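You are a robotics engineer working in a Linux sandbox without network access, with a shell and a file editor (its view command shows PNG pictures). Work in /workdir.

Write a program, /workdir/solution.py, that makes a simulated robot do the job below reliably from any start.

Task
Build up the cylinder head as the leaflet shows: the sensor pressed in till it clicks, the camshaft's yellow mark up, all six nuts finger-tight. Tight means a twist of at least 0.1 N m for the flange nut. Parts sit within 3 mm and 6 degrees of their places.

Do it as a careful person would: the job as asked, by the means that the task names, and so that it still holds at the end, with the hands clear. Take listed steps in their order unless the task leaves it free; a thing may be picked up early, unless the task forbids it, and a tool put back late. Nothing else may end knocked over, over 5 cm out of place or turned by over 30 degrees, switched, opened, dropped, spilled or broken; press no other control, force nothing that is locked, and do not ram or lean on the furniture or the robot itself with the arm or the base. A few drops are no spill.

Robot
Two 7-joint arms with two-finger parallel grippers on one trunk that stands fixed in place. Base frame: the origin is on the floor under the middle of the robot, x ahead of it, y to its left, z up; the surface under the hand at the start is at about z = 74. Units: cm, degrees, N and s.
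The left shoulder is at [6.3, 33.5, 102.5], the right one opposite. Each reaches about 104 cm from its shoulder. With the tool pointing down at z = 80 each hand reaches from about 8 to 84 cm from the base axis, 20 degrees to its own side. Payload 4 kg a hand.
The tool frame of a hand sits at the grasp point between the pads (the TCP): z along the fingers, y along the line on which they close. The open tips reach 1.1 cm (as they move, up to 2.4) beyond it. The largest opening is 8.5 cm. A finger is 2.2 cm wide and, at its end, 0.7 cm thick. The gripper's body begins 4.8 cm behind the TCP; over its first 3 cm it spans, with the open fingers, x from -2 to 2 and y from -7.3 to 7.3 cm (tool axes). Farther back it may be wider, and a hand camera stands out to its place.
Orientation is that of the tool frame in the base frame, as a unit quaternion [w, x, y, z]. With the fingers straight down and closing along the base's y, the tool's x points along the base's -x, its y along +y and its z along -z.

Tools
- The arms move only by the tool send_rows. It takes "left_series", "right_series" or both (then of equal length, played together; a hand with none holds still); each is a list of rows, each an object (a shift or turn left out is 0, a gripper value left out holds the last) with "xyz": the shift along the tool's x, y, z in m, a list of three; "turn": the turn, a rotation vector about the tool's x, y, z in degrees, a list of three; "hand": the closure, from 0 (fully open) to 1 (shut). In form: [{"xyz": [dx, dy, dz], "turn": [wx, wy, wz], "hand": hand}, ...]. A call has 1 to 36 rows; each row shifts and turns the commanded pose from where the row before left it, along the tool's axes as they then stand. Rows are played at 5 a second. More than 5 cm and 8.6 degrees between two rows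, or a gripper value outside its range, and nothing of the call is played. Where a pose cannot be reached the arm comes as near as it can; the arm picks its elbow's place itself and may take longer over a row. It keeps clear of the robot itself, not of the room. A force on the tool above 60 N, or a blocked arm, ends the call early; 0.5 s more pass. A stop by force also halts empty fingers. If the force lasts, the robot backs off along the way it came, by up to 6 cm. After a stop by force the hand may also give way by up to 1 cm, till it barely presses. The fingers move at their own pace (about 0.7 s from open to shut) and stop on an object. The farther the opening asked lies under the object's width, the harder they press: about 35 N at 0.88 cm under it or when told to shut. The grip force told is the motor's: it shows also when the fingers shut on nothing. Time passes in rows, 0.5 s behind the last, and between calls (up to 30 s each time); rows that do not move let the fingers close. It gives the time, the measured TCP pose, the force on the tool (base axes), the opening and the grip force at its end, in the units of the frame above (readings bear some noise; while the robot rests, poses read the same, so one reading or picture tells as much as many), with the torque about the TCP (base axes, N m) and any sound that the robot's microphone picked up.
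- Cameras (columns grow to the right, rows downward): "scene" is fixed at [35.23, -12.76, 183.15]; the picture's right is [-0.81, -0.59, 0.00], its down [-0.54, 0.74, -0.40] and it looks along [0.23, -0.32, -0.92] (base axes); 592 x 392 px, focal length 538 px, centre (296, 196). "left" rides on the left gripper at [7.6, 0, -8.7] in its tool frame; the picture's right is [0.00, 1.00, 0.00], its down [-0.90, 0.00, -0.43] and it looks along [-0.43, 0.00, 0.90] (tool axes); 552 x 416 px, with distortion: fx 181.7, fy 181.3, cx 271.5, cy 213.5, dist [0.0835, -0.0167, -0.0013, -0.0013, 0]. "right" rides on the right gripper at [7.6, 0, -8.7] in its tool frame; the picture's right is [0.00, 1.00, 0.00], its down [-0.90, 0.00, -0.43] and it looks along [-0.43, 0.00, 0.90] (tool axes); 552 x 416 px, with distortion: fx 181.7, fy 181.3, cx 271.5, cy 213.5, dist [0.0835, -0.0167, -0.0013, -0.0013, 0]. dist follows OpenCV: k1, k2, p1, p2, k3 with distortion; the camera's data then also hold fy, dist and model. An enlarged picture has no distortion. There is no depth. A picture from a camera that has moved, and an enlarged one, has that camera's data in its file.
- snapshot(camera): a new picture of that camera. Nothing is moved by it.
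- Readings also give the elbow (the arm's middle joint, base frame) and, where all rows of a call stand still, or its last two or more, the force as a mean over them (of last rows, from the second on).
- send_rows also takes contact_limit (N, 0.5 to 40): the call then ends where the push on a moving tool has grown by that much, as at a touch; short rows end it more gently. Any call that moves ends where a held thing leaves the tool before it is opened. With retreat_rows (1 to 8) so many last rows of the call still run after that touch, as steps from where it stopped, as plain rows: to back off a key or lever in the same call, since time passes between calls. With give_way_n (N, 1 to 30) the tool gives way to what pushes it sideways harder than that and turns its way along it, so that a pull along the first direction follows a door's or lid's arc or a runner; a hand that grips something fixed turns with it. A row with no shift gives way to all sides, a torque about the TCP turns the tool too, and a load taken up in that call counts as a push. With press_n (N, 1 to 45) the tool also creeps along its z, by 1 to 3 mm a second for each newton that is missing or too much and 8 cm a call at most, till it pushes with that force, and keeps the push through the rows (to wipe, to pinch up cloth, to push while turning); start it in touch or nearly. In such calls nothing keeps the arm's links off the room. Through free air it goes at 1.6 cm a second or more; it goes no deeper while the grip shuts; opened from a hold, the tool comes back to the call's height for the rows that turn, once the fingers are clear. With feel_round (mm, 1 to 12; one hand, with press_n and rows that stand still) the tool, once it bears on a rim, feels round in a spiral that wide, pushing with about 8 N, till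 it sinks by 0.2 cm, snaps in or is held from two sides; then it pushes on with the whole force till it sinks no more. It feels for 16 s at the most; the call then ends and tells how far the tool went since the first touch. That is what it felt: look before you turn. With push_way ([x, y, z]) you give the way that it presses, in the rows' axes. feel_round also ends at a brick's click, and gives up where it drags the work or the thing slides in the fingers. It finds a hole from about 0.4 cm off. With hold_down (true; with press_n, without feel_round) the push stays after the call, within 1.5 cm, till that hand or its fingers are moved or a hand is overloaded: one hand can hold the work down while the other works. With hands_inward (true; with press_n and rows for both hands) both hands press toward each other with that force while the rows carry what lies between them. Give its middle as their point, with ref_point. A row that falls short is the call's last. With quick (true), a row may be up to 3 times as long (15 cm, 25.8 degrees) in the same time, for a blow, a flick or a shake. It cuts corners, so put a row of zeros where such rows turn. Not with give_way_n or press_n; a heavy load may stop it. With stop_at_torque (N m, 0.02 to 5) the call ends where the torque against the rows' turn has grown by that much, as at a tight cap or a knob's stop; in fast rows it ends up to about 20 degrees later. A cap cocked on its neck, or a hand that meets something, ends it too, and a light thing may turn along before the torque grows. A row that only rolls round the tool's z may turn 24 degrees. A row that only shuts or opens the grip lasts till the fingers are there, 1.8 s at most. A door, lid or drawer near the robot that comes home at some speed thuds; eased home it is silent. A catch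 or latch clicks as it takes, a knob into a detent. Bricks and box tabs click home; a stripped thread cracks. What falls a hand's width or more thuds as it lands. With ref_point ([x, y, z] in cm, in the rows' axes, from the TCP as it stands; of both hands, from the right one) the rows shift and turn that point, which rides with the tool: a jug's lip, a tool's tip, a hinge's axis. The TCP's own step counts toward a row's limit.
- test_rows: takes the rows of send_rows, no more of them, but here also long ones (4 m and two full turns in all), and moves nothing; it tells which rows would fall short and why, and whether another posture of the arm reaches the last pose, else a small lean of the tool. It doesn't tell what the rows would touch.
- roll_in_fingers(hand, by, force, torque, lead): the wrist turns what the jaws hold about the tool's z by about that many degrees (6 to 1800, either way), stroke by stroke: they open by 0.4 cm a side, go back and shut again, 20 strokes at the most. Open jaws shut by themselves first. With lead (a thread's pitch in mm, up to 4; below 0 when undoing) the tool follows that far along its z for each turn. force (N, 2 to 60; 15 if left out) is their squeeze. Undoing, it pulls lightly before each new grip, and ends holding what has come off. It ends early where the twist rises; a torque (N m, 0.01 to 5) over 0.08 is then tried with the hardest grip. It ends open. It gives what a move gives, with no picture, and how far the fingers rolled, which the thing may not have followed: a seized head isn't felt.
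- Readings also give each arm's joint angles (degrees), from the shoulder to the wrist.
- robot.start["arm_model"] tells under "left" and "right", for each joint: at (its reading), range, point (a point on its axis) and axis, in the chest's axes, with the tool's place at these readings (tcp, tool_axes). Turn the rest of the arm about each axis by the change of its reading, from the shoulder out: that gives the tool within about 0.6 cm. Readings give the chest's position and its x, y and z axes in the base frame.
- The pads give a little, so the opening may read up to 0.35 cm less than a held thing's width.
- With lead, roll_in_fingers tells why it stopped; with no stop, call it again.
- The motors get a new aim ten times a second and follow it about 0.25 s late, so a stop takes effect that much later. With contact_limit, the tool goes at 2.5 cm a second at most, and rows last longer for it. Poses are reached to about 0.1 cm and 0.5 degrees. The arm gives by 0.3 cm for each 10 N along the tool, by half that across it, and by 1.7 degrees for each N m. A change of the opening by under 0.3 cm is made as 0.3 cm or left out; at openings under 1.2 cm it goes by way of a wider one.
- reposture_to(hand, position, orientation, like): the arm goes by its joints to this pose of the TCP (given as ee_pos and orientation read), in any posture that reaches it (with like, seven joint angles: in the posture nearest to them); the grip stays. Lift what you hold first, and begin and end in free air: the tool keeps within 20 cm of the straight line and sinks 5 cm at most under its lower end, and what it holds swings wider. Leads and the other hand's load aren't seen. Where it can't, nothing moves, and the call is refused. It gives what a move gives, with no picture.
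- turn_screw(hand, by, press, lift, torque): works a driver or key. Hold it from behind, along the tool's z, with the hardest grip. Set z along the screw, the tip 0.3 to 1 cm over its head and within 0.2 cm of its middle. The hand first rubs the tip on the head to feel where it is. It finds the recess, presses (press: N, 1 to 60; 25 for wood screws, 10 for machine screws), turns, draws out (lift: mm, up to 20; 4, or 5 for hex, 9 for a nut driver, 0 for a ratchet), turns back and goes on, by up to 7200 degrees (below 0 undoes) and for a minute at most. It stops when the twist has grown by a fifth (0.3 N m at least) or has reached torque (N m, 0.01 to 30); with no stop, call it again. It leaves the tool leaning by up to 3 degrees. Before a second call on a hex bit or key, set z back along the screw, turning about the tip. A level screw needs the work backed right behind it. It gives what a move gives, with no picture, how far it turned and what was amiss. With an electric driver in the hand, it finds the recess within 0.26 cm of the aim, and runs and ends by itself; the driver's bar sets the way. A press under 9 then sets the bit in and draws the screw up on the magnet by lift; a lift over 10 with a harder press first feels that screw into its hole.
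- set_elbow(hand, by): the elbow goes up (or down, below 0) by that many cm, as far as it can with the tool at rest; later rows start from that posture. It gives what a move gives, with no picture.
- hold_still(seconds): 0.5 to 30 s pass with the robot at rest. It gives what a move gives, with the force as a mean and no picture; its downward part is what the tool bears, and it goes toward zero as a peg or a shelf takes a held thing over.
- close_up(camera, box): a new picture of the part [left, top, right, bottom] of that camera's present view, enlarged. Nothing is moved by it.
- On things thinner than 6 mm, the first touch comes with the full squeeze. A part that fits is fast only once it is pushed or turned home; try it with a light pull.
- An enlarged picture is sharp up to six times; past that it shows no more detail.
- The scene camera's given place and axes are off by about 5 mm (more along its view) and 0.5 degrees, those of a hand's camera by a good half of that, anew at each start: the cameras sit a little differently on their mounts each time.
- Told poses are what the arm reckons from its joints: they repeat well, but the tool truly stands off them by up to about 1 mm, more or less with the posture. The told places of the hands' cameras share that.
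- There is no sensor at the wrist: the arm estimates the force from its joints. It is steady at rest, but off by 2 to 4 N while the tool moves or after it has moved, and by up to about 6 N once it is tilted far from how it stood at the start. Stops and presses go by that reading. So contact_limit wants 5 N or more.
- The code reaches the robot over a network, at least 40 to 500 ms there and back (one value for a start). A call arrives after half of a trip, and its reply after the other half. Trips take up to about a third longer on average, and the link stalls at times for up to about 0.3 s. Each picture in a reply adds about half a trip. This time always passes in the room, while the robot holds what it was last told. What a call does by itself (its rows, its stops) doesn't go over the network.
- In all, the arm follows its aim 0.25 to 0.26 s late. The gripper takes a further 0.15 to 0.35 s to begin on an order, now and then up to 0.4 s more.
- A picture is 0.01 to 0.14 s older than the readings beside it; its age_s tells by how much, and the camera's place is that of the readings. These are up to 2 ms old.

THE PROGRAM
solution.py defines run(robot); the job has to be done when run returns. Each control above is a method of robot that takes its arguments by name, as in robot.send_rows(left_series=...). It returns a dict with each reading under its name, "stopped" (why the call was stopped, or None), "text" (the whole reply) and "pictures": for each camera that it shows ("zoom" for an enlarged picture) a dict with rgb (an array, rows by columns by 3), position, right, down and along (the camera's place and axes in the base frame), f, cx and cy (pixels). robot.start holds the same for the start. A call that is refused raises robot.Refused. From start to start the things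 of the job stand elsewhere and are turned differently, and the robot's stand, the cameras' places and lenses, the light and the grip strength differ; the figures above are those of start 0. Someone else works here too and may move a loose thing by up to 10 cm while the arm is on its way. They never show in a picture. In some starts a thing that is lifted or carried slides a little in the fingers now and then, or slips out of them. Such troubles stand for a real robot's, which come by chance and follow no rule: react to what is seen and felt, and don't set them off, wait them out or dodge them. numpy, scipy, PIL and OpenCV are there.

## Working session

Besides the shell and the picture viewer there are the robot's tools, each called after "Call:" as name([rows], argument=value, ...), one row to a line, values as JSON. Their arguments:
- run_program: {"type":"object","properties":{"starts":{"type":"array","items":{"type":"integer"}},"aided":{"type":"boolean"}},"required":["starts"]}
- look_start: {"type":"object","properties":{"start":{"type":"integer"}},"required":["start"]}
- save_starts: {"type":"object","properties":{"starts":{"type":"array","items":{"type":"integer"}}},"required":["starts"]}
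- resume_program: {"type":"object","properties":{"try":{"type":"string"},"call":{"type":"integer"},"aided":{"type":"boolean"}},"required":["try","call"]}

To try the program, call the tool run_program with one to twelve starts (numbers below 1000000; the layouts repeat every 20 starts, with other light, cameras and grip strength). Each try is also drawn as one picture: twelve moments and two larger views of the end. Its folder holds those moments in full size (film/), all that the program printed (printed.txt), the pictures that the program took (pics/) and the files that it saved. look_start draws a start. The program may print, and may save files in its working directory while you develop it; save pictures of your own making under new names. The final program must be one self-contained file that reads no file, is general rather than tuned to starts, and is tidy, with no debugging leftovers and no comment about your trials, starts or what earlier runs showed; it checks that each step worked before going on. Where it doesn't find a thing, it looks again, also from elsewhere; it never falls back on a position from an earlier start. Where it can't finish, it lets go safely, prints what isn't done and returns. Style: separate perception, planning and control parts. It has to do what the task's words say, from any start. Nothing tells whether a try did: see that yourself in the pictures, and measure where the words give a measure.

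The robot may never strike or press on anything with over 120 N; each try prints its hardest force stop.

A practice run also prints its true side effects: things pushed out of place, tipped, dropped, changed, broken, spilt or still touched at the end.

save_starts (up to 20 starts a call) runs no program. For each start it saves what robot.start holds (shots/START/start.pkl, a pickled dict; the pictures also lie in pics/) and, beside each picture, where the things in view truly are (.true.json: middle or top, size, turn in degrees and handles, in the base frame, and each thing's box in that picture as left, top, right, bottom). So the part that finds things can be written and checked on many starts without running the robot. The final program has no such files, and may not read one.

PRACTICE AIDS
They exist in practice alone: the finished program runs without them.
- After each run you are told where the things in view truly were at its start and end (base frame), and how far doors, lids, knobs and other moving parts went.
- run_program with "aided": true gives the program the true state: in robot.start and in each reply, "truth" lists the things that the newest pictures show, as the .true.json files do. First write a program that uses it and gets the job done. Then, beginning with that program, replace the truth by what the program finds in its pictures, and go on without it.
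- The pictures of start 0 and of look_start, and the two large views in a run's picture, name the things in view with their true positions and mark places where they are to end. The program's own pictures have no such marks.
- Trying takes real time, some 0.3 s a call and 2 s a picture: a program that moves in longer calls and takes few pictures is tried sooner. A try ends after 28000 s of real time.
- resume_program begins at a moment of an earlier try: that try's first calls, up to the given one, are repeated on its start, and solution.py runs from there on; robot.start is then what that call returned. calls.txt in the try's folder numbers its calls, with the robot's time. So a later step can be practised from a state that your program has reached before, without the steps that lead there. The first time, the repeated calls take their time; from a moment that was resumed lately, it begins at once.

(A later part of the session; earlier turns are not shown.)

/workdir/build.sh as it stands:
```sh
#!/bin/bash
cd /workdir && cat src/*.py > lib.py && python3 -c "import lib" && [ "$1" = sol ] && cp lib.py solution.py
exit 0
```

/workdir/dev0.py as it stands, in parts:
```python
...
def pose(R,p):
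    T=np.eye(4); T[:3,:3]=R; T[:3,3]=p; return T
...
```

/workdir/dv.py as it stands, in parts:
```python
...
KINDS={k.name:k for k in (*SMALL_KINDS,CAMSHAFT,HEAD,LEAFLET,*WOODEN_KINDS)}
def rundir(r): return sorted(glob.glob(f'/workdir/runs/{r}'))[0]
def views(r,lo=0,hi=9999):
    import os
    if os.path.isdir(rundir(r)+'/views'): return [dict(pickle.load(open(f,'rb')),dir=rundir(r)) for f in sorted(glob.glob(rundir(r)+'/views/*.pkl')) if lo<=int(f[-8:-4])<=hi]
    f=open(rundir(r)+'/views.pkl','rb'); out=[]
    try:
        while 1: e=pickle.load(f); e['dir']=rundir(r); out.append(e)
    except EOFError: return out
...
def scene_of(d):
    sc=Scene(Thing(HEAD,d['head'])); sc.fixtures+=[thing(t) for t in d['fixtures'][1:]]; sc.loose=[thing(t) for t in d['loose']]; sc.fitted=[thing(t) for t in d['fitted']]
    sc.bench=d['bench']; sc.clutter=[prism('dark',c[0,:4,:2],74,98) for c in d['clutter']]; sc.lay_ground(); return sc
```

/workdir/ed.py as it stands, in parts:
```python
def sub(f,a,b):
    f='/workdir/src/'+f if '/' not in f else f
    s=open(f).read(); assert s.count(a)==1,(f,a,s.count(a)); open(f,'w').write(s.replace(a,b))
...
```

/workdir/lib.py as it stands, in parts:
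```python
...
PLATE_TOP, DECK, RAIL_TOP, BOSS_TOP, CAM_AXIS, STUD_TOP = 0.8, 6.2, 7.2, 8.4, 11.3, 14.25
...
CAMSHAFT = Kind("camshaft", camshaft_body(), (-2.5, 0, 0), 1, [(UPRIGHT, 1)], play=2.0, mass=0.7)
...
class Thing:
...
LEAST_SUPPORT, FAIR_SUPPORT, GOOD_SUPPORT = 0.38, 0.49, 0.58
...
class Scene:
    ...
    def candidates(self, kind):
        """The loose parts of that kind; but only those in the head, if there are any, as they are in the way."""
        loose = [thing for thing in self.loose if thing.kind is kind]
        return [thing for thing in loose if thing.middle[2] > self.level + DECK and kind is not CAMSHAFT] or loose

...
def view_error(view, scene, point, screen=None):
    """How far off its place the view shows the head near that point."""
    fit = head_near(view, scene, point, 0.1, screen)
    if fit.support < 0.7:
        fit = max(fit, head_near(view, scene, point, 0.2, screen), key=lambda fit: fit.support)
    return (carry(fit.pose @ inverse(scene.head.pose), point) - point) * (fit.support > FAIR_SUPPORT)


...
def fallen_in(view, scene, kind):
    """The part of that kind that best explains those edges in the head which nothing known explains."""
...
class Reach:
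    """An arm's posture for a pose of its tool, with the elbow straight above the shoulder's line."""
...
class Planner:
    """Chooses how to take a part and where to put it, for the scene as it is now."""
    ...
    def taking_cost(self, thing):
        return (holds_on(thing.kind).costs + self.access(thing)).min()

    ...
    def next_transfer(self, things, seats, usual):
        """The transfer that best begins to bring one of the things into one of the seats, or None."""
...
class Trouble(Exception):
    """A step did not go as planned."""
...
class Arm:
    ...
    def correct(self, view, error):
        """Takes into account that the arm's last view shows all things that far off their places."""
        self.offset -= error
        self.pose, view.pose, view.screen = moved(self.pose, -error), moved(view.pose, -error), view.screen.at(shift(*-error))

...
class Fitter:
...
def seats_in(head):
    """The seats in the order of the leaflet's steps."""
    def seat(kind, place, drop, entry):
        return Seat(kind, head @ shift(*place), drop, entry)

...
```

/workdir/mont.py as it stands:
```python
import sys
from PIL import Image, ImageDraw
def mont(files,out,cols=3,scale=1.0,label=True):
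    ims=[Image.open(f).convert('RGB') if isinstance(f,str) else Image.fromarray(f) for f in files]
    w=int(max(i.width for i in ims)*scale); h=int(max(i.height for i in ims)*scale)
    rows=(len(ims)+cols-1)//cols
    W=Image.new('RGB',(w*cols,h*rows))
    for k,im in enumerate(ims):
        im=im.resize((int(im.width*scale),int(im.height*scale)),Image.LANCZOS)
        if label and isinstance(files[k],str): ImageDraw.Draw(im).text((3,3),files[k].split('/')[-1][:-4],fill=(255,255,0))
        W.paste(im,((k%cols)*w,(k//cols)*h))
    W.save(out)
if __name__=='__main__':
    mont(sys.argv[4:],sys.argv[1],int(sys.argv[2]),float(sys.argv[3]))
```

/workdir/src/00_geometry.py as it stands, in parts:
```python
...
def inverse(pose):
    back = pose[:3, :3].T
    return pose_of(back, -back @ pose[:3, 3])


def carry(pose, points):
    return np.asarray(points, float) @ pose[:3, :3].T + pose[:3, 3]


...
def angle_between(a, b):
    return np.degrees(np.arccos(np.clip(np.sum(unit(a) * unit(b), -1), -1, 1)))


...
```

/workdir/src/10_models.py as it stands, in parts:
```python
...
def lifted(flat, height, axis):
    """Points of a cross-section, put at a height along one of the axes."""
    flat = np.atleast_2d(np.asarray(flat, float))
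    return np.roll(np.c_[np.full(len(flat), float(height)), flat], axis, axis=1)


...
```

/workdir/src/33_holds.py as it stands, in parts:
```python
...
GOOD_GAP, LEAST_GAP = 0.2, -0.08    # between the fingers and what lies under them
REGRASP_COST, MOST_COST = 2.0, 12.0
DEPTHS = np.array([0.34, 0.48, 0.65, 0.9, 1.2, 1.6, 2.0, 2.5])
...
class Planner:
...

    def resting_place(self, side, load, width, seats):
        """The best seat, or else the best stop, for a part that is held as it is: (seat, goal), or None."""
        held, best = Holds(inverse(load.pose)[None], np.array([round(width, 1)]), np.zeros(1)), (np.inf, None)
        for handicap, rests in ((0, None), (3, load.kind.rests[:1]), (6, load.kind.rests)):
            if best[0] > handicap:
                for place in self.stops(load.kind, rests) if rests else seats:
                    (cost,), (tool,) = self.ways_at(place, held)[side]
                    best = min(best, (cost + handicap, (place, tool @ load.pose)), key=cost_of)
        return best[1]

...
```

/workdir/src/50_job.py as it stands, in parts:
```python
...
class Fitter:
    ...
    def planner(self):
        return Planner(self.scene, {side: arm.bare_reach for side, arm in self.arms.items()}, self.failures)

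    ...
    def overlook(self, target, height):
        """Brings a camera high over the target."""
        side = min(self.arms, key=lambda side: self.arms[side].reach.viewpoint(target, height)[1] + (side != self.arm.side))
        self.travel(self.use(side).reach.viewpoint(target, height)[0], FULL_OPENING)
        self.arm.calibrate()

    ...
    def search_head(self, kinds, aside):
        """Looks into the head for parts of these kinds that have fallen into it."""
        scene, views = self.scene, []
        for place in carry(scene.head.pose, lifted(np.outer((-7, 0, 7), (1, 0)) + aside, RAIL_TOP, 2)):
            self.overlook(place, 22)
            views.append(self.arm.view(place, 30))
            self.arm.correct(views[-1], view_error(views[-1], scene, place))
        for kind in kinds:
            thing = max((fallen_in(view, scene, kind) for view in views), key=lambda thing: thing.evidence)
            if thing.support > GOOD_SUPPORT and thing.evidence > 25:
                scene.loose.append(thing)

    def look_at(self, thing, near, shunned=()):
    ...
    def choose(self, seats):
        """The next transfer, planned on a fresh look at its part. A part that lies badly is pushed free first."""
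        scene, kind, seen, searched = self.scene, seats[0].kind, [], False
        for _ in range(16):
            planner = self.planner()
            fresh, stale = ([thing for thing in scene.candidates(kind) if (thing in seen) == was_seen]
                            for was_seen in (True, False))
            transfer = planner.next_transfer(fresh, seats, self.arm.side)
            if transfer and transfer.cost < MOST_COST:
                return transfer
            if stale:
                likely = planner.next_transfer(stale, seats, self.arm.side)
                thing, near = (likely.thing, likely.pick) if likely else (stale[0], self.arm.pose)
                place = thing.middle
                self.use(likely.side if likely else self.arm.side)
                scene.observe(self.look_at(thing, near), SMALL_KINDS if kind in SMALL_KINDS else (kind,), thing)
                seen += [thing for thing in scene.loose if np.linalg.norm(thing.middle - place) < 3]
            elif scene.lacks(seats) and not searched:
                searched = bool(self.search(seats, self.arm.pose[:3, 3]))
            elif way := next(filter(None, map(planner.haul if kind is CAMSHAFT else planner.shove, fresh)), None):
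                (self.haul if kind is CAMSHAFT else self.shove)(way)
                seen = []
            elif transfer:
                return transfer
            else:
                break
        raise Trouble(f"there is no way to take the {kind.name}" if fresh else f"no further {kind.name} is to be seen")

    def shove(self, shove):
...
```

```bash
cd /workdir && grep -H -E "TROUBLE.*(left the tool|slipped|did not come up)" runs/0{19,20,21,22,23,24,25,26,27,29,30}_*/log.txt 2>/dev/null | cut -c1-170 | head -40; cat dv.py; cat mc2.py | head -60
```

```text
runs/019_start8/log.txt:[ 389  925.8] TROUBLE travel stopped in row 6 (right hand): the held thing left the tool; the commanded pose is now the measured one
runs/020_start40/log.txt:[ 153  318.3] TROUBLE take the roller follower did not come up
runs/020_start46/log.txt:[ 198  373.3] TROUBLE travel stopped in row 14 (left hand): the held thing left the tool; the commanded pose is now the measured one
runs/020_start50/log.txt:[  47   73.2] TROUBLE take the lash adjuster did not come up
runs/020_start50/log.txt:[ 213  602.0] TROUBLE travel stopped in row 11 (right hand): the held thing left the tool; the commanded pose is now the measured one
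runs/020_start58/log.txt:[ 224  448.2] TROUBLE take the camshaft did not come up
runs/027_start69/log.txt:[ 152  289.4] TROUBLE cross stopped in row 6 (right hand): the held thing left the tool; the commanded pose is now the measured one
runs/027_start73/log.txt:[ 235  541.8] TROUBLE cross stopped in row 7 (left hand): the held thing left the tool; the commanded pose is now the measured one
runs/027_start98/log.txt:[ 124  246.4] TROUBLE cross stopped in row 11 (left hand): the held thing left the tool; the commanded pose is now the measured one
runs/029_start111/log.txt:[ 296  592.0] TROUBLE cross stopped in row 12 (right hand): the held thing left the tool; the commanded pose is now the measured one
runs/029_start118/log.txt:[ 129  247.5] TROUBLE cross stopped in row 6 (left hand): the held thing left the tool; the commanded pose is now the measured one
runs/029_start118/log.txt:[ 553 2040.5] TROUBLE cross stopped in row 7 (right hand): the held thing left the tool; the commanded pose is now the measured one
runs/030_start108/log.txt:[ 252  499.2] TROUBLE cross stopped in row 6 (right hand): the held thing left the tool; the commanded pose is now the measured one
runs/030_start108/log.txt:[ 772 1652.1] TROUBLE take the flange nut did not come up
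"""dev helpers on top of lib"""
import json,glob,pickle,time,sys
from lib import *
from PIL import Image
from mont import mont
def pic(f):
    c=json.load(open(f[:-4]+'.json')); c['rgb']=np.array(Image.open(f).convert('RGB')); return c
def told(c):
    U,_,V=np.linalg.svd(np.array([c['right'],c['down'],c['along']]).T); return pose_of(U@V,c['position'])
def vw(run,n,e=np.zeros(6),screen=None):
    c=pic(glob.glob(f'/workdir/runs/{run}*/pics/{n:03d}_*.png')[0]); return View(c,told(c)@nudge(e),screen)
eR=np.array([-0.015,-0.072,-0.407,-0.026,0.172,0.167])
H3=moved(turn(Z,-89.95),[65.99,1.565,74.0])
def over(v,bodies,s=1,screens=(),gamma=.7,r=.7):
    im=cv2.resize((255*(v.rgb/255.)**gamma).astype(np.uint8),None,fx=s,fy=s,interpolation=cv2.INTER_CUBIC)
    for b in bodies:
        sh=visible_outline(v,b,(v.screen,*screens))
        if not sh.any(): continue
        _,px,n=outline_in(v,b.outline[sh]); d=v.edge_distance(*px.T,n)
        for u,k in zip(px,d): cv2.circle(im,tuple((((u+.5)*s-.5)*16).astype(int)),int(16*r),(0,255,0) if k<=1.5 else (255,0,255),-1,cv2.LINE_AA,4)
    return im
def crop(im,c,r): 
    c=np.int32(c); return np.pad(im,((r,r),(r,r),(0,0)))[c[1]:c[1]+2*r,c[0]:c[0]+2*r]
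LOGS={3:'014_start3',**{s:f'015_start{s}' for s in (20,36,26,32,37,38,27)}}
def logof(s): return pickle.load(open(f'/workdir/runs/{LOGS[s]}/log.pkl','rb'))
def lv(e,mount=None,screen=True):
    m=e['mount'] if mount is None else mount
    return View(dict(rgb=e['rgb'],f=e['f'],cx=e['c'][0],cy=e['c'][1]),e['pose']@m,join(fingers(e['w']),PALM).at(e['pose']) if screen else None)

def pe(e): return dict(rgb=e['rgb'],f=e['f'],cx=e['c'][0],cy=e['c'][1])
KINDS={k.name:k for k in (*SMALL_KINDS,CAMSHAFT,HEAD,LEAFLET,*WOODEN_KINDS)}
def rundir(r): return sorted(glob.glob(f'/workdir/runs/{r}'))[0]
def views(r,lo=0,hi=9999):
    import os
    if os.path.isdir(rundir(r)+'/views'): return [dict(pickle.load(open(f,'rb')),dir=rundir(r)) for f in sorted(glob.glob(rundir(r)+'/views/*.pkl')) if lo<=int(f[-8:-4])<=hi]
    f=open(rundir(r)+'/views.pkl','rb'); out=[]
    try:
        while 1: e=pickle.load(f); e['dir']=rundir(r); out.append(e)
    except EOFError: return out
from functools import lru_cache
@lru_cache
def picmap(d):
    ns=[int(l.split()[0]) for l in open(d+'/calls.txt') if 'close_up' in l or 'snapshot' in l]
    fs=sorted([f for f in glob.glob(d+'/pics/*.png') if '/000_' not in f],key=lambda f:int(f.split('/')[-1].split('_')[0]))
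    return dict(zip(ns,fs))
def V(e):
    e=dict(e)
    e['rgb']=cv2.imdecode(e['png'],1) if 'png' in e else np.array(Image.open(picmap(e['dir'])[e['n']]).convert('RGB'))
    return lv(e)
def thing(t): return Thing(KINDS[t[0]],t[1],t[2])
def scene_of(d):
    sc=Scene(Thing(HEAD,d['head'])); sc.fixtures+=[thing(t) for t in d['fixtures'][1:]]; sc.loose=[thing(t) for t in d['loose']]; sc.fitted=[thing(t) for t in d['fitted']]
    sc.bench=d['bench']; sc.clutter=[prism('dark',c[0,:4,:2],74,98) for c in d['clutter']]; sc.lay_ground(); return sc
"""every rest of every kind at a random open place: is there a chain of transfers to a seat?"""
from mc import *
for i in range(int(sys.argv[1][1:]),20,2):
    run=RUNS[i]; out=[]
    for kind in SMALL_KINDS:
        sc,R,seats=staged(run,kind); sc.loose=[t for t in sc.loose if t.kind is not kind]; P=Planner(sc,R,[])
        stops=P.stops(kind,kind.rests); cost=P.onward_costs(seats,stops)
        up=np.array([s.pose[2,:3] for s in stops]); r=[]
        for rest,_ in kind.rests:
            m=np.linalg.norm(up-rest[2,:3],axis=1)<.01; r.append(f"{np.median(cost[m]):.0f}/{cost[m].max():.0f}")
        out.append(kind.name[-6:]+' '+' '.join(r))
    print(i,' | '.join(out),flush=True)
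```

```bash
cd /workdir && cat src/30_reach.py src/35_routes.py
```

```text
# ======================================================================================
# Planning: what the arms can reach
# ======================================================================================

class Reach:
    """An arm's posture for a pose of its tool, with the elbow straight above the shoulder's line."""

    MOST_BEND = 114
    SWIVEL = 25                 # how far the elbow may truly stand to either side
    MOST_MOMENT = 342           # kg cm, that the shoulder can lift

    def __init__(self, start, side):
        self.payload = 0.0
        chest = pose_of(np.array(start["chest axes"]).T, start["chest position"])
        model = start["arm_model"][side]
        joints, tcp = carry(chest, model["point"]), carry(chest, model["tcp"])
        self.sign = -np.sign(model["axis"][0][2])
        self.shoulder = np.array([*joints[0, :2], joints[1, 2]])
        self.upper, self.lower, self.tool = (
            np.linalg.norm(a - b) for a, b in ((joints[1], joints[3]), (joints[3], joints[5]), (joints[5], tcp)))
        self.longest = self.upper + self.lower - 0.5

    def laden(self, mass):
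        reach = copy(self)
        reach.payload = mass
        return reach

    def wrist(self, poses):
        return poses[..., :3, 3] - self.tool * poses[..., :3, 2]

    def swivel(self, pose, elbow):
        """By what angle the elbow stands aside from its highest place."""
        out = self.wrist(pose) - self.shoulder
        return angle_between(np.cross(out, Z), np.cross(out, elbow - self.shoulder))

    def off_body(self, points):
        """How far the points are from the upright plane between the two shoulders."""
        return np.hypot(points[..., 0] - self.shoulder[0], np.maximum(np.abs(points[..., 1]) - abs(self.shoulder[1]), 0))

    def posture(self, poses):
        """The wrist's distance (more, where the load is too heavy for it), the forearm's direction,
        the wrist's bend in the arm's plane and at worst, and the twist of the last joint."""
        wrist, fingers_way = self.wrist(poses), poses[..., :3, 2]
        distance = np.linalg.norm(wrist - self.shoulder, axis=-1)
        out = unit(wrist - self.shoulder)
        hinge = unit(np.cross(Z, out))
        along = np.clip((self.upper ** 2 - self.lower ** 2 + distance ** 2) / (2 * distance),
                        -self.upper, self.upper)[..., None]
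        elbow = self.shoulder + along * out + np.sqrt(self.upper ** 2 - along ** 2) * np.cross(out, hinge)
        forearm = unit(wrist - elbow)
        below = np.cross(hinge, forearm)
        dip = np.arctan2(np.sum(fingers_way * below, -1), np.sum(fingers_way * forearm, -1))
        raised = np.maximum(np.radians(20) - dip, 0)[..., None]
        bend_axis = np.cross(np.cos(raised) * forearm - np.sin(raised) * below, fingers_way)
        twist = np.arctan2(-np.sum(bend_axis * poses[..., :3, 0], -1), -np.sum(bend_axis * poses[..., :3, 1], -1))
        sideways = np.tan(np.radians(self.SWIVEL)) * np.linalg.norm(np.cross(forearm, out), axis=-1, keepdims=True) * hinge
        bend = np.maximum(*(angle_between(forearm + side, fingers_way) for side in both(sideways)))
        moment = sum(mass * np.linalg.norm((point - self.shoulder)[..., :2], axis=-1)
                     for mass, point in ((1.98, elbow), (1.99, wrist), (1 + self.payload, poses[..., :3, 3])))
        distance = np.maximum(distance, self.longest + (moment - self.MOST_MOMENT) / 3.2)
        return distance, forearm, np.degrees(dip), bend, np.degrees(twist)

    def twist(self, pose):
        return self.posture(pose)[4]

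    def strain(self, poses):
        """How awkward each pose is for the arm; infinite where it is out of reach."""
        distance, _, dip, bend, twist = self.posture(poses)
        strain = (np.maximum(distance - self.longest + 2, 0) / 4 + (twist / 170) ** 4
                  + np.maximum(25 - dip, 0) / 30 + np.maximum(bend - self.MOST_BEND + 8, 0) / 16)
        fine = (distance < self.longest) & (distance > 28) & (dip > 0) & (bend < self.MOST_BEND) & (np.abs(twist) < 148)
        fine &= np.minimum(self.off_body(poses[..., :3, 3]), self.off_body(self.wrist(poses))) > 16
        return np.where(fine, strain, np.inf)

    def leaned_in(self, pose):
        """The pose, leaned about its TCP as little as brings it within reach."""
        for _ in range(40):
            distance, forearm, _, bend, _ = self.posture(pose)
            excess = max(np.degrees((distance - self.longest) / self.tool), (bend - self.MOST_BEND) / 2)
            if excess < 0:
                break
            lean = turn(np.cross(pose[:3, 2], forearm), min(excess + 0.05, 5))
            pose = pose_of(lean[:3, :3] @ pose[:3, :3], pose[:3, 3])
        return pose

    def swing(self, start, goal, start_twist, count=32):
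        """Poses on the straight line from start to goal that keep the last joint in its range."""
        axis = np.cross(start[:3, 2], goal[:3, 2])
        lean, goal_twist = angle_between(start[:3, 2], goal[:3, 2]), self.twist(goal)
        start_twist += wrapped(self.twist(start) - start_twist)
        poses = []
        for part in np.linspace(0, 1, count + 1):
            pose = pose_of(turn(axis, lean * part)[:3, :3] @ start[:3, :3],
                           start[:3, 3] + part * (goal[:3, 3] - start[:3, 3]))
            pose = pose @ turn(Z, start_twist + part * (goal_twist - start_twist) - self.twist(pose))
            poses.append(pose)
        return np.array(poses)

    def parking(self):
        side = np.sign(self.shoulder[1])
        return pointing_down(self.shoulder + [14, 28 * side, 9], 63 * side)

    def viewpoint(self, target, height):
        """A pose from which the camera sees the target, from as nearly above as the arm reaches."""
        out = unit((target - self.shoulder) * [1, 1, 0])
        for back in np.arange(0, 80, 2.0):
            lean = 12 + np.degrees(np.arctan2(back, height)) / 2 + min(back, 12)
            tool = pointing_down((0, 0, 0), heading(out)) @ turn(Y, lean)
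            pose = moved(tool, target + height * Z - back * out - carry(tool, CAMERA_MOUNT[:3, 3]))
            if np.linalg.norm(self.wrist(pose) - self.shoulder) < self.longest - 1:
                break
        return pose, back


# ======================================================================================
# Planning: the ways between poses, and where to look from
# ======================================================================================

def arched(heights):
    """The lowest arch over the heights: it rises and falls but once, without dents."""
    index = np.arange(len(heights))
    first, last, here = index[:, None, None], index[:, None], index
    share = (here - first) / np.maximum(last - first, 1)
    chords = heights[first] * (1 - share) + heights[last] * share
    return np.where((first <= here) & (here <= last), chords, 0).max((0, 1))


def route(reach, relief, skin, start, goal, twist):
    """Three legs from start to goal: straight up, across above the tops, and straight down."""
    line = reach.swing(start, goal, twist)
    rises = np.zeros(len(line))
    for _ in range(4):
        poses = np.array([reach.leaned_in(pose) for pose in raised(line, rises[:, None] * Z)])
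        lack = 2.0 - relief.widened(1.6).clearance(poses, skin)
        if lack.max() < 0.3:
            break
        rises = arched(rises + np.maximum(lack, 0))
    return [start, poses[0]], poses, [poses[-1], reach.leaned_in(goal)]


def paced(poses, stride=4.7, sweep=8.2):
    """Poses along the same way, a row apart, with a gentle start and end."""
    steps = np.array([step_between(a, b) for a, b in zip(poses, poses[1:])])
    lengths = np.maximum(np.linalg.norm(steps[:, :3], axis=1) / stride,
                         np.linalg.norm(steps[:, 3:], axis=1) / sweep) + 1e-9
    marks = np.r_[0, np.cumsum(lengths)]
    speeds = np.ones(int(np.ceil(marks[-1] + 1)) if marks[-1] > 0.5 else 1)
    speeds[[0, -1]] = 0.5
    result = []
    for mark in np.cumsum(speeds) / speeds.sum() * marks[-1]:
        index = min(np.searchsorted(marks, mark, "right") - 1, len(steps) - 1)
        result.append(poses[index] @ nudge(steps[index] * (mark - marks[index]) / lengths[index]))
    return result


def lookout(reach, scene, thing, near, shunned=()):
    """The tool's pose, not far from `near`, from which the camera best sees the thing; or None."""
    target, nearest = thing.middle, 17 + 1.1 * thing.kind.radius
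    slopes = [(0, 0), *((slant, yaw) for slant in (18, 30, 48) for yaw in range(0, 360, 30))]
    sights = np.array([turn(Z, yaw) @ turn(Y, 180 - slant) for slant, yaw in slopes])
    points = thing.skin[np.linspace(0, len(thing.kind.skin) - 1, 30, dtype=int)]
    screen, costs, poses = scene.screen(but=thing), [], []
    for sight, (slant, _) in zip(sights, slopes):
        enter, leave = screen.crossings(points, unit(target - nearest * sight[:3, 2] - points), 0.1)
        hidden = np.mean(np.any((leave > enter) & (enter > 0), 1))
        again = sum(angle_between(sight[:3, 2], target - eye) < 25 for eye in shunned)
        for further in (0, 8, 20):
            for roll in range(0, 360, 30):
                poses.append(moved(sight, target) @ turn(Z, roll) @ shift(z=-nearest - further)
                             @ turn(Y, 15) @ shift(*-CAMERA_MOUNT[:3, 3]))
                costs.append(5 * hidden + ((slant - 26) / 30) ** 2 + further / 12 + 2 * again)
    poses = np.array(poses)
    costs += reach.strain(poses) + np.linalg.norm(poses[:, :3, 3] - near[:3, 3], axis=1) / 40
    costs += (3 - np.einsum("nij,ij->n", poses[:, :3, :3], near[:3, :3])) / 5
    order = np.argsort(costs)[:min(200, np.isfinite(costs).sum())]
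    clear = scene.relief().widened(1.6).clearance(poses[order], GRIPPER_SKIN) > 1.5
    return poses[order[clear][0]] if clear.any() else None
```

```bash
cd /workdir && export OMP_NUM_THREADS=1 OPENBLAS_NUM_THREADS=1 && ./build.sh && cat mc.py | head -40 && cat > f1.py <<'E'
"""chain of transfers for the loose things of a kind in a logged scene"""
from dv import *
def load(run,n):
    e=views(run,0,n)[-1]; sc=scene_of(e['scene']); st=pickle.load(open(rundir(run)+'/start.pkl','rb'))
    return sc,{s:Reach(st,s) for s in('left','right')}
def H(sc,p): return carry(inverse(sc.head.pose),p).round(1).tolist()
def lean(T): return round(float(angle_between(T[:3,2],-Z)))
def chain(sc,R,kind,t):
    seats=[s for st in seats_in(sc.head.pose) for s in st if s.kind is kind and not any(f.kind is kind and np.linalg.norm(f.pose[:2,3]-s.pose[:2,3])<.5 for f in sc.fitted)]
    for k in range(9):
        P=Planner(sc,R,[]); t0=time.time(); tr=P.next_transfer([t],seats,'left')
        print('  ',H(sc,t.middle),t.pose[2,:3].round(2),'taking',round(float(P.taking_cost(t)),1),end=' ')
        if tr is None: print('NONE'); return
        print(tr.side[0],'cost',round(float(tr.cost),1),'w',tr.width,'lean',lean(tr.pick),lean(tr.goal@inverse(t.pose)@tr.pick),'rise',round(tr.goal[2,3]-tr.seat.pose[2,3],2),round(time.time()-t0),'s')
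        if tr.seat in seats: return
        sc.loose.remove(t); t=Thing(kind,tr.seat.pose); sc.loose.append(t)
if __name__=='__main__':
    run,n,name=sys.argv[1],int(sys.argv[2]),sys.argv[3]
    sc,R=load(run,n); kind=[k for k in KINDS.values() if name in k.name][0]
    for t in [t for t in sc.loose if t.kind is kind]:
        if t.pose[2,2]<.9: print('thing'); chain(sc,R,kind,t)
E
python3 f1.py 030_start115 356 follower; python3 f1.py 030_start115 600 follower; python3 f1.py 030_start108 886 nut
```

```text
"""random placements near fixtures: can the part be taken or shoved? mc.py h0|h1 N"""
from dv import *
np.set_printoptions(suppress=True,precision=1,linewidth=200)
RUNS=['026_start41','026_start42','020_start43','026_start64','026_start45','020_start46','020_start47','026_start48','026_start49','020_start50','026_start51','020_start52','026_start53','026_start54','026_start55','020_start56','020_start57','026_start78','026_start59','020_start40']
def staged(run,kind):
    sc=scene_of(pickle.load(open(rundir(run)+'/scene.pkl','rb'))); st=pickle.load(open(rundir(run)+'/start.pkl','rb'))
    for seats in seats_in(sc.head.pose):
        k=seats[0].kind
        if k is kind: break
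        sc.loose=[t for t in sc.loose if t.kind is not k]; sc.fitted+=[Thing(k,s.pose) for s in seats]
    return sc,{s:Reach(st,s) for s in('left','right')},seats
def case(seed):
    rng=np.random.default_rng(seed); run=RUNS[seed%20]; kind=[ADJUSTER,FOLLOWER,SENSOR,CAP,NUT][rng.choice(5,p=[.22,.25,.23,.13,.17])]
    sc,R,seats=staged(run,kind); own=[t for t in sc.loose if t.kind is kind]
    if not own: return
    old=own[rng.integers(len(own))]; sc.loose.remove(old); rel=sc.ground.raised_by(*(t.body for t in sc.loose))
    for _ in range(200):
        rest=kind.rests[rng.integers(len(kind.rests))][0] if rng.random()<.4 else kind.rests[kind is SENSOR][0]
        if kind is SENSOR: rest=ON_SIDE
        spot=old.middle*[1,1,0]+74*Z+turn(Z,rng.uniform(0,360))[:3,0]*rng.uniform(4,10)
        pose=kind.laid(rest,rng.uniform(0,360),spot)
        if rel.clearance([pose],kind.skin)[0]>-.05 and sc.inland(spot)>2: break
    else: return
    t=Thing(kind,pose); sc.loose.append(t); return run,sc,R,seats,t
if __name__=='__main__':
    n=bad=sh=0; half=int(sys.argv[1][1:])
    for seed in (range(half,int(sys.argv[2]),2) if len(sys.argv)==3 else list(map(int,sys.argv[2:]))[half::2]):
        c=case(seed)
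        if not c: continue
        run,sc,R,seats,t=c; n+=1; P=Planner(sc,R,[]); cost=P.taking_cost(t)
        if cost>8:
            t0=time.time(); s=P.shove(t); sh+=1
            if s is None or len(sys.argv)>3:
                bad+=np.isinf(cost) and s is None; print(seed,run[-2:],t.kind.name[-8:],carry(inverse(sc.head.pose),t.middle),'up',t.pose[2,:3],'yaw',round(heading((inverse(sc.head.pose)@t.pose)[:3,[2,1][int(abs(t.pose[2,2])>.5 or t.kind in (FOLLOWER,CAP))]])),'cost',round(cost,1),'far',round(min(np.linalg.norm((t.middle-r.shoulder)[:2]) for r in R.values())),s and sc.head.pose[:3,:3].T@s.push,round(time.time()-t0))
    print('n',n,'shove',sh,'bad',bad)
thing
   [-17.0, 9.8, 1.1] [ 0.01  0.1  -0.99] taking 1.4 l cost 19.9 w 1.4 lean 2 1 rise 0.0 27 s
   [-59.2, -9.2, 1.1] [-0.    0.12 -0.99] taking 0.6 l cost 12.8 w 5.9 lean 45 45 rise 0.18 23 s
   [-42.8, 1.2, 0.7] [1. 0. 0.] taking 1.1 l cost 7.3 w 5.9 lean 45 45 rise 0.4 5 s
   [41.2, -3.6, 0.7] [0. 0. 1.] taking 0.7 r cost 2.0 w 5.9 lean 8 8 rise -0.0 0 s
thing
   [-46.8, -9.1, 1.1] [ 0.    0.11 -0.99] taking 0.6 l cost 13.3 w 5.9 lean 45 45 rise 0.18 25 s
   [-42.8, 1.2, 0.7] [1. 0. 0.] taking 1.1 l cost 7.6 w 5.9 lean 45 45 rise 0.42 6 s
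   [-0.0, -12.0, 0.7] [0. 0. 1.] taking 0.7 r cost 2.0 w 5.9 lean 8 8 rise 0.0 0 s
thing
   [-39.5, 3.8, 1.1] [ 0.    0.13 -0.99] taking 0.7 l cost 15.2 w 1.4 lean 0 1 rise 0.0 28 s
   [-42.8, -5.6, 1.1] [-0.    0.12 -0.99] taking 0.6 r cost 13.3 w 5.9 lean 45 45 rise 0.18 29 s
   [41.2, -3.6, 0.7] [-1.  0.  0.] taking 1.1 r cost 8.2 w 5.9 lean 30 60 rise 0.15 6 s
   [54.4, -3.2, 0.7] [0. 0. 1.] taking 0.7 r cost 2.2 w 5.9 lean 8 8 rise -0.0 0 s
thing
   [15.0, -13.4, 0.6] [ 0.  0. -1.] taking 2.0 r cost 15.3 w 1.7 lean 45 34 rise 0.53 10 s
   [22.4, 18.0, 0.8] [ 0.   -0.98 -0.19] taking 1.9 r cost 9.1 w 1.7 lean 56 45 rise 1.47 9 s
   [-10.0, -12.0, 0.5] [0. 0. 1.] taking 1.1 r cost 1.5 w 1.3 lean 0 0 rise 0.0 0 s
thing
   [17.9, -7.2, 0.8] [-0.01 -0.98 -0.22] taking 7.0 r cost 18.1 w 1.7 lean 5 4 rise 0.0 6 s
   [0.0, -12.0, 0.8] [ 0.   -0.98 -0.19] taking 2.2 l cost 8.6 w 1.7 lean 56 45 rise 1.47 1 s
   [-24.8, -5.2, 1.4] [0. 0. 1.] taking 1.1 r cost 1.5 w 1.3 lean 0 0 rise 0.0 0 s
```

```bash
cd /workdir && for f in runs/0{19,20,27,29,30}_*/log.txt; do grep -q "TROUBLE.*left the tool" $f || continue; echo "== $f"; grep -E "TAKE|held w|left the tool|searched|SLID" $f | grep -B3 -A2 "TROUBLE.*left the tool" | grep -v TROUBLE | cut -c1-210; done | head -90
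```

```text
== runs/019_start8/log.txt
[ 382  912.1] TAKE r nut[41.73, 14.56, 0.5] up[-0.0, 0.0, 1.0] s0.89 cost 1.01 w 1.3 lean 0 0 hold [-0.0, 0.0, 2.8] -> [-0.0, -2.4, 13.8]
[ 388  923.6]   held w 1.29 F [-1.0, 0.1, -0.9] M [-0.12, -0.29, 0.04]
[ 389  925.8]    . send_rows r 15  [25.71, 8.26, 13.65] F [-0.5, -0.4, -1.9] w 0.0 stopped in row 6 (right hand): the held thing left the tool; 
[ 398  938.6] TAKE r nut[32.2, 10.59, 0.5] up[-0.0, -0.0, 1.0] s0.90 cost 1.01 w 1.3 lean 0 0 hold [0.0, 0.0, 2.8] -> [0.0, -2.4, 13.8]
[ 404  949.8]   held w 1.29 F [-1.6, -0.8, -1.1] M [0.04, -0.23, -0.03]
== runs/020_start46/log.txt
[ 191  354.4] TAKE l follower[-48.49, -5.99, 0.65] up[0.0, 0.0, 1.0] s0.87 cost 1.68 w 5.9 lean 8 8 hold [-0.05, -0.0, 2.34] -> [-3.5, 0.0, 8.2]
[ 197  369.1]   held w 5.89 F [0.1, 0.4, -0.1] M [-0.14, 0.04, -0.03]
[ 198  373.3]    . send_rows l 28  [-24.87, -2.92, 15.03] F [0.1, 0.7, 0.9] w 0.0 stopped in row 14 (left hand): the held thing left the tool; {'heard': 'thud'}
[ 206  381.0]   searched 1 lacks False ['follower[-28.68, -4.29, 1.5] up[-0.0, -0.0, 1.0] s0.89']
[ 223  425.1] TAKE l follower[-28.67, -4.33, 1.5] up[-0.0, -0.0, 1.0] s0.84 cost 2.67 w 5.9 lean 15 15 hold [1.1, 0.0, 2.26] -> [-3.5, -0.0, 8.2]
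== runs/020_start50/log.txt
[ 206  585.4] TAKE r follower[-28.26, -9.88, 1.5] up[-0.0, -0.0, 1.0] s0.81 cost 1.76 w 5.9 lean 8 8 hold [0.05, 0.0, 2.34] -> [3.5, 0.0, 8.2]
[ 212  598.6]   held w 5.89 F [-2.1, 0.9, 0.9] M [-0.17, -0.19, 0.13]
[ 213  602.0]    . send_rows r 31  [-15.79, -6.16, 17.49] F [-2.2, -0.4, 1.2] w 0.99 stopped in row 11 (right hand): the held thing left the tool 
[ 219  610.3]   searched 1 lacks False ['follower[-19.62, -5.64, 1.55] up[-1.0, -0.0, 0.0] s0.81']
[ 225  628.9] TAKE r follower[-32.99, 18.24, 0.65] up[0.0, 0.0, 1.0] s0.85 cost 5.06 w 1.4 lean 15 15 hold [1.84, 0.0, 3.46] -> [20.07, 21.53, 0.0]
== runs/027_start69/log.txt
[ 145  276.1] TAKE r follower[9.65, 22.0, 0.65] up[0.0, 0.0, 1.0] s0.80 cost 1.61 w 5.9 lean 8 8 hold [0.05, 0.0, 2.34] -> [-3.5, 0.0, 8.2]
[ 151  287.3]   held w 5.88 F [-0.3, 0.3, -0.9] M [0.1, -0.08, -0.01]
[ 152  289.4]    . send_rows r 22  [6.29, 16.05, 11.1] F [1.1, 0.2, 1.0] w 0.65 stopped in row 6 (right hand): the held thing left the tool; 
[ 161  315.8]   searched 1 lacks False ['cap[7.24, 13.01, 1.0] up[0.0, 0.0, 1.0] s0.98', 'nut[14.84, 16.05, 0.5] up[-0.0, 0.0, 1.0] s0.89', 'follower[7.58, 17.8, 0.65] up[-0.0, -0.0, 1.0] s0.87']
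[ 167  375.5] TAKE r follower[7.52, 17.73, 0.65] up[-0.0, 0.0, 1.0] s0.80 cost 1.6 w 5.9 lean 7 8 hold [0.05, -0.0, 2.34] -> [-3.5, 0.0, 8.2]
== runs/027_start73/log.txt
[ 228  522.6] TAKE l sensor[-22.13, 16.77, 0.94] up[-1.0, -0.0, 0.0] s0.71 cost 8.27 w 1.9 lean 15 15 hold [-0.71, -0.0, 1.78] -> [-43.4, -0.0, 0.94]
[ 234  539.7]   held w 1.88 F [1.5, 0.5, -0.2] M [-0.05, 0.22, -0.09]
[ 235  541.8]    . send_rows l 11  [-37.87, 4.36, 6.82] F [1.7, -0.6, 0.2] w 0.0 stopped in row 7 (left hand): the held thing left the tool;  
[ 242  550.8]   searched 1 lacks False ['sensor[-36.93, 5.73, 0.94] up[-1.0, 0.0, -0.0] s0.64']
[ 252  568.8] TAKE l sensor[-36.93, 5.77, 0.94] up[-1.0, 0.0, -0.0] s0.77 cost 5.21 w 1.9 lean 45 45 hold [-1.38, -0.0, 3.83] -> [8.8, 4.6, 8.76]
== runs/027_start98/log.txt
[ 117  232.4] TAKE l follower[-38.79, 9.67, 0.65] up[0.0, -0.0, 1.0] s0.86 cost 1.74 w 5.9 lean 8 8 hold [-0.05, -0.0, 2.34] -> [-3.5, 0.0, 8.2]
[ 123  243.3]   held w 5.88 F [0.5, 0.1, -0.1] M [-0.01, 0.1, -0.22]
[ 124  246.4]    . send_rows l 14  [-5.68, 0.61, 16.77] F [-0.4, -0.3, -0.7] w 0.0 stopped in row 11 (left hand): the held thing left the tool; 
[ 130  254.9]   searched 1 lacks False ['adjuster[-13.83, 5.26, 3.1] up[0.0, -0.0, 1.0] s0.44']
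[ 134  261.5] TAKE l follower[-13.57, -10.49, 0.65] up[0.0, 0.0, 1.0] s0.84 cost 1.94 w 5.9 lean 15 15 hold [-0.1, -0.0, 2.41] -> [7.0, -0.0, 8.2]
== runs/029_start111/log.txt
[ 289  577.2] TAKE r cap[51.04, 8.06, 1.0] up[-0.0, -0.0, 1.0] s0.94 cost 1.23 w 6.6 lean 0 0 hold [0.0, 0.0, 1.95] -> [0.0, 0.0, 11.3]
[ 295  588.3]   held w 6.6 F [-0.3, 0.7, -0.7] M [0.03, -0.13, -0.31]
[ 296  592.0]    . send_rows r 16  [7.58, 1.17, 18.77] F [-0.9, 0.7, -0.7] w 0.0 stopped in row 12 (right hand): the held thing left the tool {'heard': 'thud'}
[ 302  600.9]   searched 1 lacks [] ['nut[9.58, 10.96, 0.5] up[0.0, -0.0, 1.0] s0.72', 'cap[17.29, -0.23, 1.33] up[-0.98, -0.1, 0.15] s0.90']
[ 306  608.4] TAKE r cap[37.1, -9.22, 1.0] up[-0.0, 0.0, 1.0] s0.94 cost 1.26 w 6.6 lean 0 0 hold [0.0, 0.0, 1.95] -> [-0.0, 0.0, 11.3]
== runs/029_start118/log.txt
[ 122  234.0] TAKE l follower[-38.85, 9.67, 0.65] up[0.0, -0.0, 1.0] s0.82 cost 1.68 w 5.9 lean 7 8 hold [0.05, 0.0, 2.34] -> [-7.0, 0.0, 8.2]
[ 128  245.2]   held w 5.88 F [-0.4, -1.8, -0.8] M [0.3, -0.06, 0.15]
[ 129  247.5]    . send_rows l 14  [-24.7, 5.54, 13.15] F [-0.4, 0.7, 2.5] w 0.63 stopped in row 6 (left hand): the held thing left the tool;  
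[ 136  257.0]   searched 1 lacks [] ['follower[-25.8, 7.48, 0.7] up[1.0, 0.0, -0.0] s0.94']
[ 146  274.8] TAKE l follower[-13.58, -10.49, 0.65] up[0.0, 0.0, 1.0] s0.84 cost 1.94 w 5.9 lean 15 15 hold [-0.1, -0.0, 2.41] -> [7.0, 0.0, 8.2]
--
[ 546 2026.7] TAKE r nut[35.1, 1.1, 0.5] up[-0.0, -0.0, 1.0] s0.86 cost 1.25 w 1.3 lean 15 15 hold [-0.17, -0.0, 2.96] -> [-10.5, 2.4, 13.8]
[ 552 2038.2]   held w 1.29 F [0.4, 0.5, -2.4] M [-0.1, -0.22, 0.05]
[ 553 2040.5]    . send_rows r 15  [16.86, 1.12, 17.47] F [1.9, -1.0, 0.1] w 0.0 stopped in row 7 (right hand): the held thing left the tool; 
[ 559 2048.1]   searched 1 lacks [] ['nut[21.71, -6.31, 1.15] up[0.0, -0.0, 1.0] s0.87']
[ 561 2052.1] TAKE r nut[21.64, -6.37, 1.15] up[-0.0, -0.0, 1.0] s0.85 cost 1.5 w 1.3 lean 7 8 hold [0.42, 0.0, 2.94] -> [-10.5, 2.4, 13.8]
== runs/030_start108/log.txt
[ 245  479.7] TAKE r follower[-12.26, 14.81, 0.7] up[-1.0, -0.0, -0.0] s0.76 cost 7.72 w 5.9 lean 30 60 hold [-0.85, -0.0, 2.46] -> [25.17, 21.9, 0.15]
[ 251  497.4]   held w 5.89 F [0.2, -0.4, -1.4] M [0.06, -0.18, -0.13]
[ 252  499.2]    . send_rows r 24  [-2.3, 16.91, 15.65] F [1.4, 1.3, -0.1] w 3.31 stopped in row 6 (right hand): the held thing left the tool; 
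[ 259  508.2]   searched 1 lacks [] ['nut[3.12, 12.13, 0.5] up[-0.0, 0.0, 1.0] s0.93', 'sensor[-2.75, 12.35, 0.93] up[-1.0, -0.0, 0.0] s0.67', 'follower[-6.46, 17.43, 1.15] up[0.05, 0.13, -0.99] s0.95']
[ 274  594.3] TAKE r follower[-9.84, 14.09, 0.7] up[-1.0, -0.0, 0.0] s0.88 cost 10.61 w 1.7 lean 0 0 hold [0.0, -0.86, 2.01] -> [24.6, 22.27, 0.7]
```

```bash
cd /workdir && cat ed.py && cp -r src src_v8 && python3 - <<'E'
from ed import *
sub('50_job.py','''            elif way := next(filter(None, map(planner.haul if kind is CAMSHAFT else planner.shove, fresh)), None):
                (self.haul if kind is CAMSHAFT else self.shove)(way)
                seen = []
            elif transfer:
                return transfer
            else:
                break
        raise Trouble(f"there is no way to take the {kind.name}" if fresh else f"no further {kind.name} is to be seen")
''','''            elif way := planner.way_to_free(fresh):
                (self.haul if kind is CAMSHAFT else self.shove)(way)
                seen = []
            elif transfer:
                return transfer
            else:
                break
        raise Trouble(f"no further {kind.name} " + ("can be taken" if scene.candidates(kind) else "is to be seen"))
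''')
sub('33_holds.py','''    def resting_place(self''','''    def way_to_free(self, things):
        """How to slide one of the things, which is hard to take, to a better place; or None."""
        ways = ((self.haul if thing.kind is CAMSHAFT else self.shove)(thing)
                for thing in things if self.taking_cost(thing) > EASY_COST)
        return next(filter(None, ways), None)

    def resting_place(self''')
sub('33_holds.py','REGRASP_COST, MOST_COST = 2.0, 12.0','REGRASP_COST, EASY_COST, MOST_COST = 2.0, 4.0, 12.0')
sub('50_job.py','''        scene, views = self.scene, []
        for place in carry(scene.head.pose, lifted(np.outer((-7, 0, 7), (1, 0)) + aside, RAIL_TOP, 2)):
            self.overlook(place, 22)
            views.append(self.arm.view(place, 30))
            self.arm.correct(views[-1], view_error(views[-1], scene, place))
        for kind in kinds:
            thing = max((fallen_in(view, scene, kind) for view in views), key=lambda thing: thing.evidence)
            if thing.support > GOOD_SUPPORT and thing.evidence > 25:
                scene.loose.append(thing)
''','''        def view_down_on(place):
            self.overlook(place, 22)
            view = self.arm.view(place, 30)
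            self.arm.correct(view, view_error(view, scene, place))
            return view

        scene, places = self.scene, lifted(np.outer((-7, 0, 7), (1, 0)) + aside, RAIL_TOP, 2)
        views = [view_down_on(place) for place in carry(scene.head.pose, places)]
        for kind in kinds:
            thing = max((fallen_in(view, scene, kind) for view in views), key=lambda thing: thing.evidence)
            if thing.support > GOOD_SUPPORT and thing.evidence > 25:
                again = fallen_in(view_down_on(thing.middle), scene, kind)
                if again.support > FAIR_SUPPORT and np.linalg.norm(again.middle - thing.middle) < 0.7:
                    scene.loose.append(max(thing, again, key=lambda thing: thing.evidence))
''')
E
./build.sh; cat t4.py; sed -n 1,110p src/00_geometry.py
```

```text
def sub(f,a,b):
    f='/workdir/src/'+f if '/' not in f else f
    s=open(f).read(); assert s.count(a)==1,(f,a,s.count(a)); open(f,'w').write(s.replace(a,b))
def cut(f,a,b,new):
    f='/workdir/src/'+f if '/' not in f else f
    s=open(f).read(); i=s.index(a); j=s.index(b,i+1) if b else len(s); open(f,'w').write(s[:i]+new+s[j:])
from dv import *
from tr import truth
np.set_printoptions(suppress=True,precision=2,linewidth=200)
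def load(s):
    sc=scene_of(pickle.load(open(f'scenes/n{s}.pkl','rb')))
    st=pickle.load(open(f'shots/{s%20}/start.pkl','rb')); return sc,{a:Reach(st,a) for a in('left','right')}
L=lambda T:round(float(angle_between(T[:3,2],-Z)))
def play(s,sc,R,show=4.5):
    side='left'; t0=time.time(); n=0
    for seats in seats_in(sc.head.pose):
        for _ in range(len(seats)+5):
            if not seats: break
            t=time.time(); P=Planner(sc,R,[]); TH=[th for th in sc.loose if th.kind is seats[0].kind]
            o=TH and P.next_transfer(TH,seats,side); n+=1
            if not o:
                print(s,'NONE' if TH else 'missing',seats[0].kind.name,[(carry(inverse(sc.head.pose),x.middle).round(1),x.pose[2,:3].round(1)) for x in TH]); break
            side=o.side; st=not any(o.seat is x for x in seats)
            if o.cost>show: print(s,f'{o.thing.kind.name[-8:]:8}',carry(inverse(sc.head.pose),o.thing.middle).round().astype(int).tolist(),L(o.thing.pose@turn(X,180)),side[0],round(o.cost,1),o.width,L(o.pick),L(o.goal@inverse(o.thing.pose)@o.pick),f'{time.time()-t:.0f}s','stop' if st else '')
            if st: o.thing.pose=o.seat.pose; continue
            sc.loose.remove(o.thing); sc.fitted.append(Thing(o.thing.kind,o.seat.pose)); seats[:]=[x for x in seats if x is not o.seat]
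if __name__=='__main__':
    for s in ([0,1,2,6,7,8,9,10,11,12,13,14,15,16,17,18,19][int(sys.argv[1][1:])::2] if sys.argv[1][0]=='h' else map(int,sys.argv[1:])): play(s,*load(s),show=6)
"""Builds up a cylinder head: lash adjusters, roller followers, sensor, camshaft, caps, nuts.

Units are cm, degrees, N and s. Poses are 4 x 4 matrices.
The file has five parts: geometry, models, perception, planning and control.
"""
from collections import Counter
from copy import copy
from dataclasses import dataclass
from functools import cached_property, lru_cache
from itertools import product
from operator import itemgetter

import cv2
import numpy as np
from scipy import fft
from scipy.spatial.transform import Rotation

# ======================================================================================
# Geometry
# ======================================================================================

X, Y, Z = np.eye(3)


def unit(v):
    v = np.asarray(v, float)
    return v / (np.linalg.norm(v, axis=-1, keepdims=True) + 1e-12)


def pose_of(rotation=np.eye(3), position=(0, 0, 0)):
    pose = np.eye(4)
    pose[:3, :3], pose[:3, 3] = rotation, position
    return pose


def shift(x=0.0, y=0.0, z=0.0):
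    return pose_of(position=(x, y, z))


def turn(axis, angle):
    return pose_of(cv2.Rodrigues(unit(axis) * np.radians(angle))[0])


def nudge(step):
    """The pose made of a shift step[:3] and a rotation vector step[3:]."""
    return pose_of(cv2.Rodrigues(np.radians(np.asarray(step[3:], float)))[0], step[:3])


def inverse(pose):
    back = pose[:3, :3].T
    return pose_of(back, -back @ pose[:3, 3])


def carry(pose, points):
    return np.asarray(points, float) @ pose[:3, :3].T + pose[:3, 3]


def moved(pose, offset):
    """The pose shifted by an offset that is given in the outer frame."""
    return pose_of(pose[:3, :3], pose[:3, 3] + offset)


def raised(poses, offsets):
    """Several poses, each shifted by its offset."""
    poses = poses.copy()
    poses[..., :3, 3] += offsets
    return poses


def step_between(a, b):
    """Shift and rotation vector that lead from pose a to pose b, in a's axes."""
    change = inverse(a) @ b
    return np.r_[change[:3, 3], Rotation.from_matrix(change[:3, :3]).as_rotvec(degrees=True)]


def gap_between(a, b):
    """Distance and angle between two poses."""
    step = step_between(a, b)
    return np.linalg.norm(step[:3]), np.linalg.norm(step[3:])


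def angle_between(a, b):
    return np.degrees(np.arccos(np.clip(np.sum(unit(a) * unit(b), -1), -1, 1)))


def angle_about(axis, a, b):
    """The signed angle from a to b, seen along the axis."""
    a, b = a - axis * (a @ axis), b - axis * (b @ axis)
    return np.degrees(np.arctan2(np.linalg.det([a, b, axis]), a @ b))


def aligning(a, b):
    """The smallest rotation that turns direction a into direction b."""
    axis = np.cross(a, b)
    if np.linalg.norm(axis) < 1e-9:
        axis = np.cross(a, X if abs(unit(a)[0]) < 0.9 else Y)
    return turn(axis, angle_between(a, b))


def wrapped(angle, period=360.0):
    return (angle + period / 2) % period - period / 2


def heading(direction):
    return np.degrees(np.arctan2(direction[1], direction[0]))


def pointing_down(position, yaw):
    """The tool pose with the fingers straight down and the camera on the side of yaw."""
    return moved(turn(Z, yaw) @ turn(X, 180), position)
```

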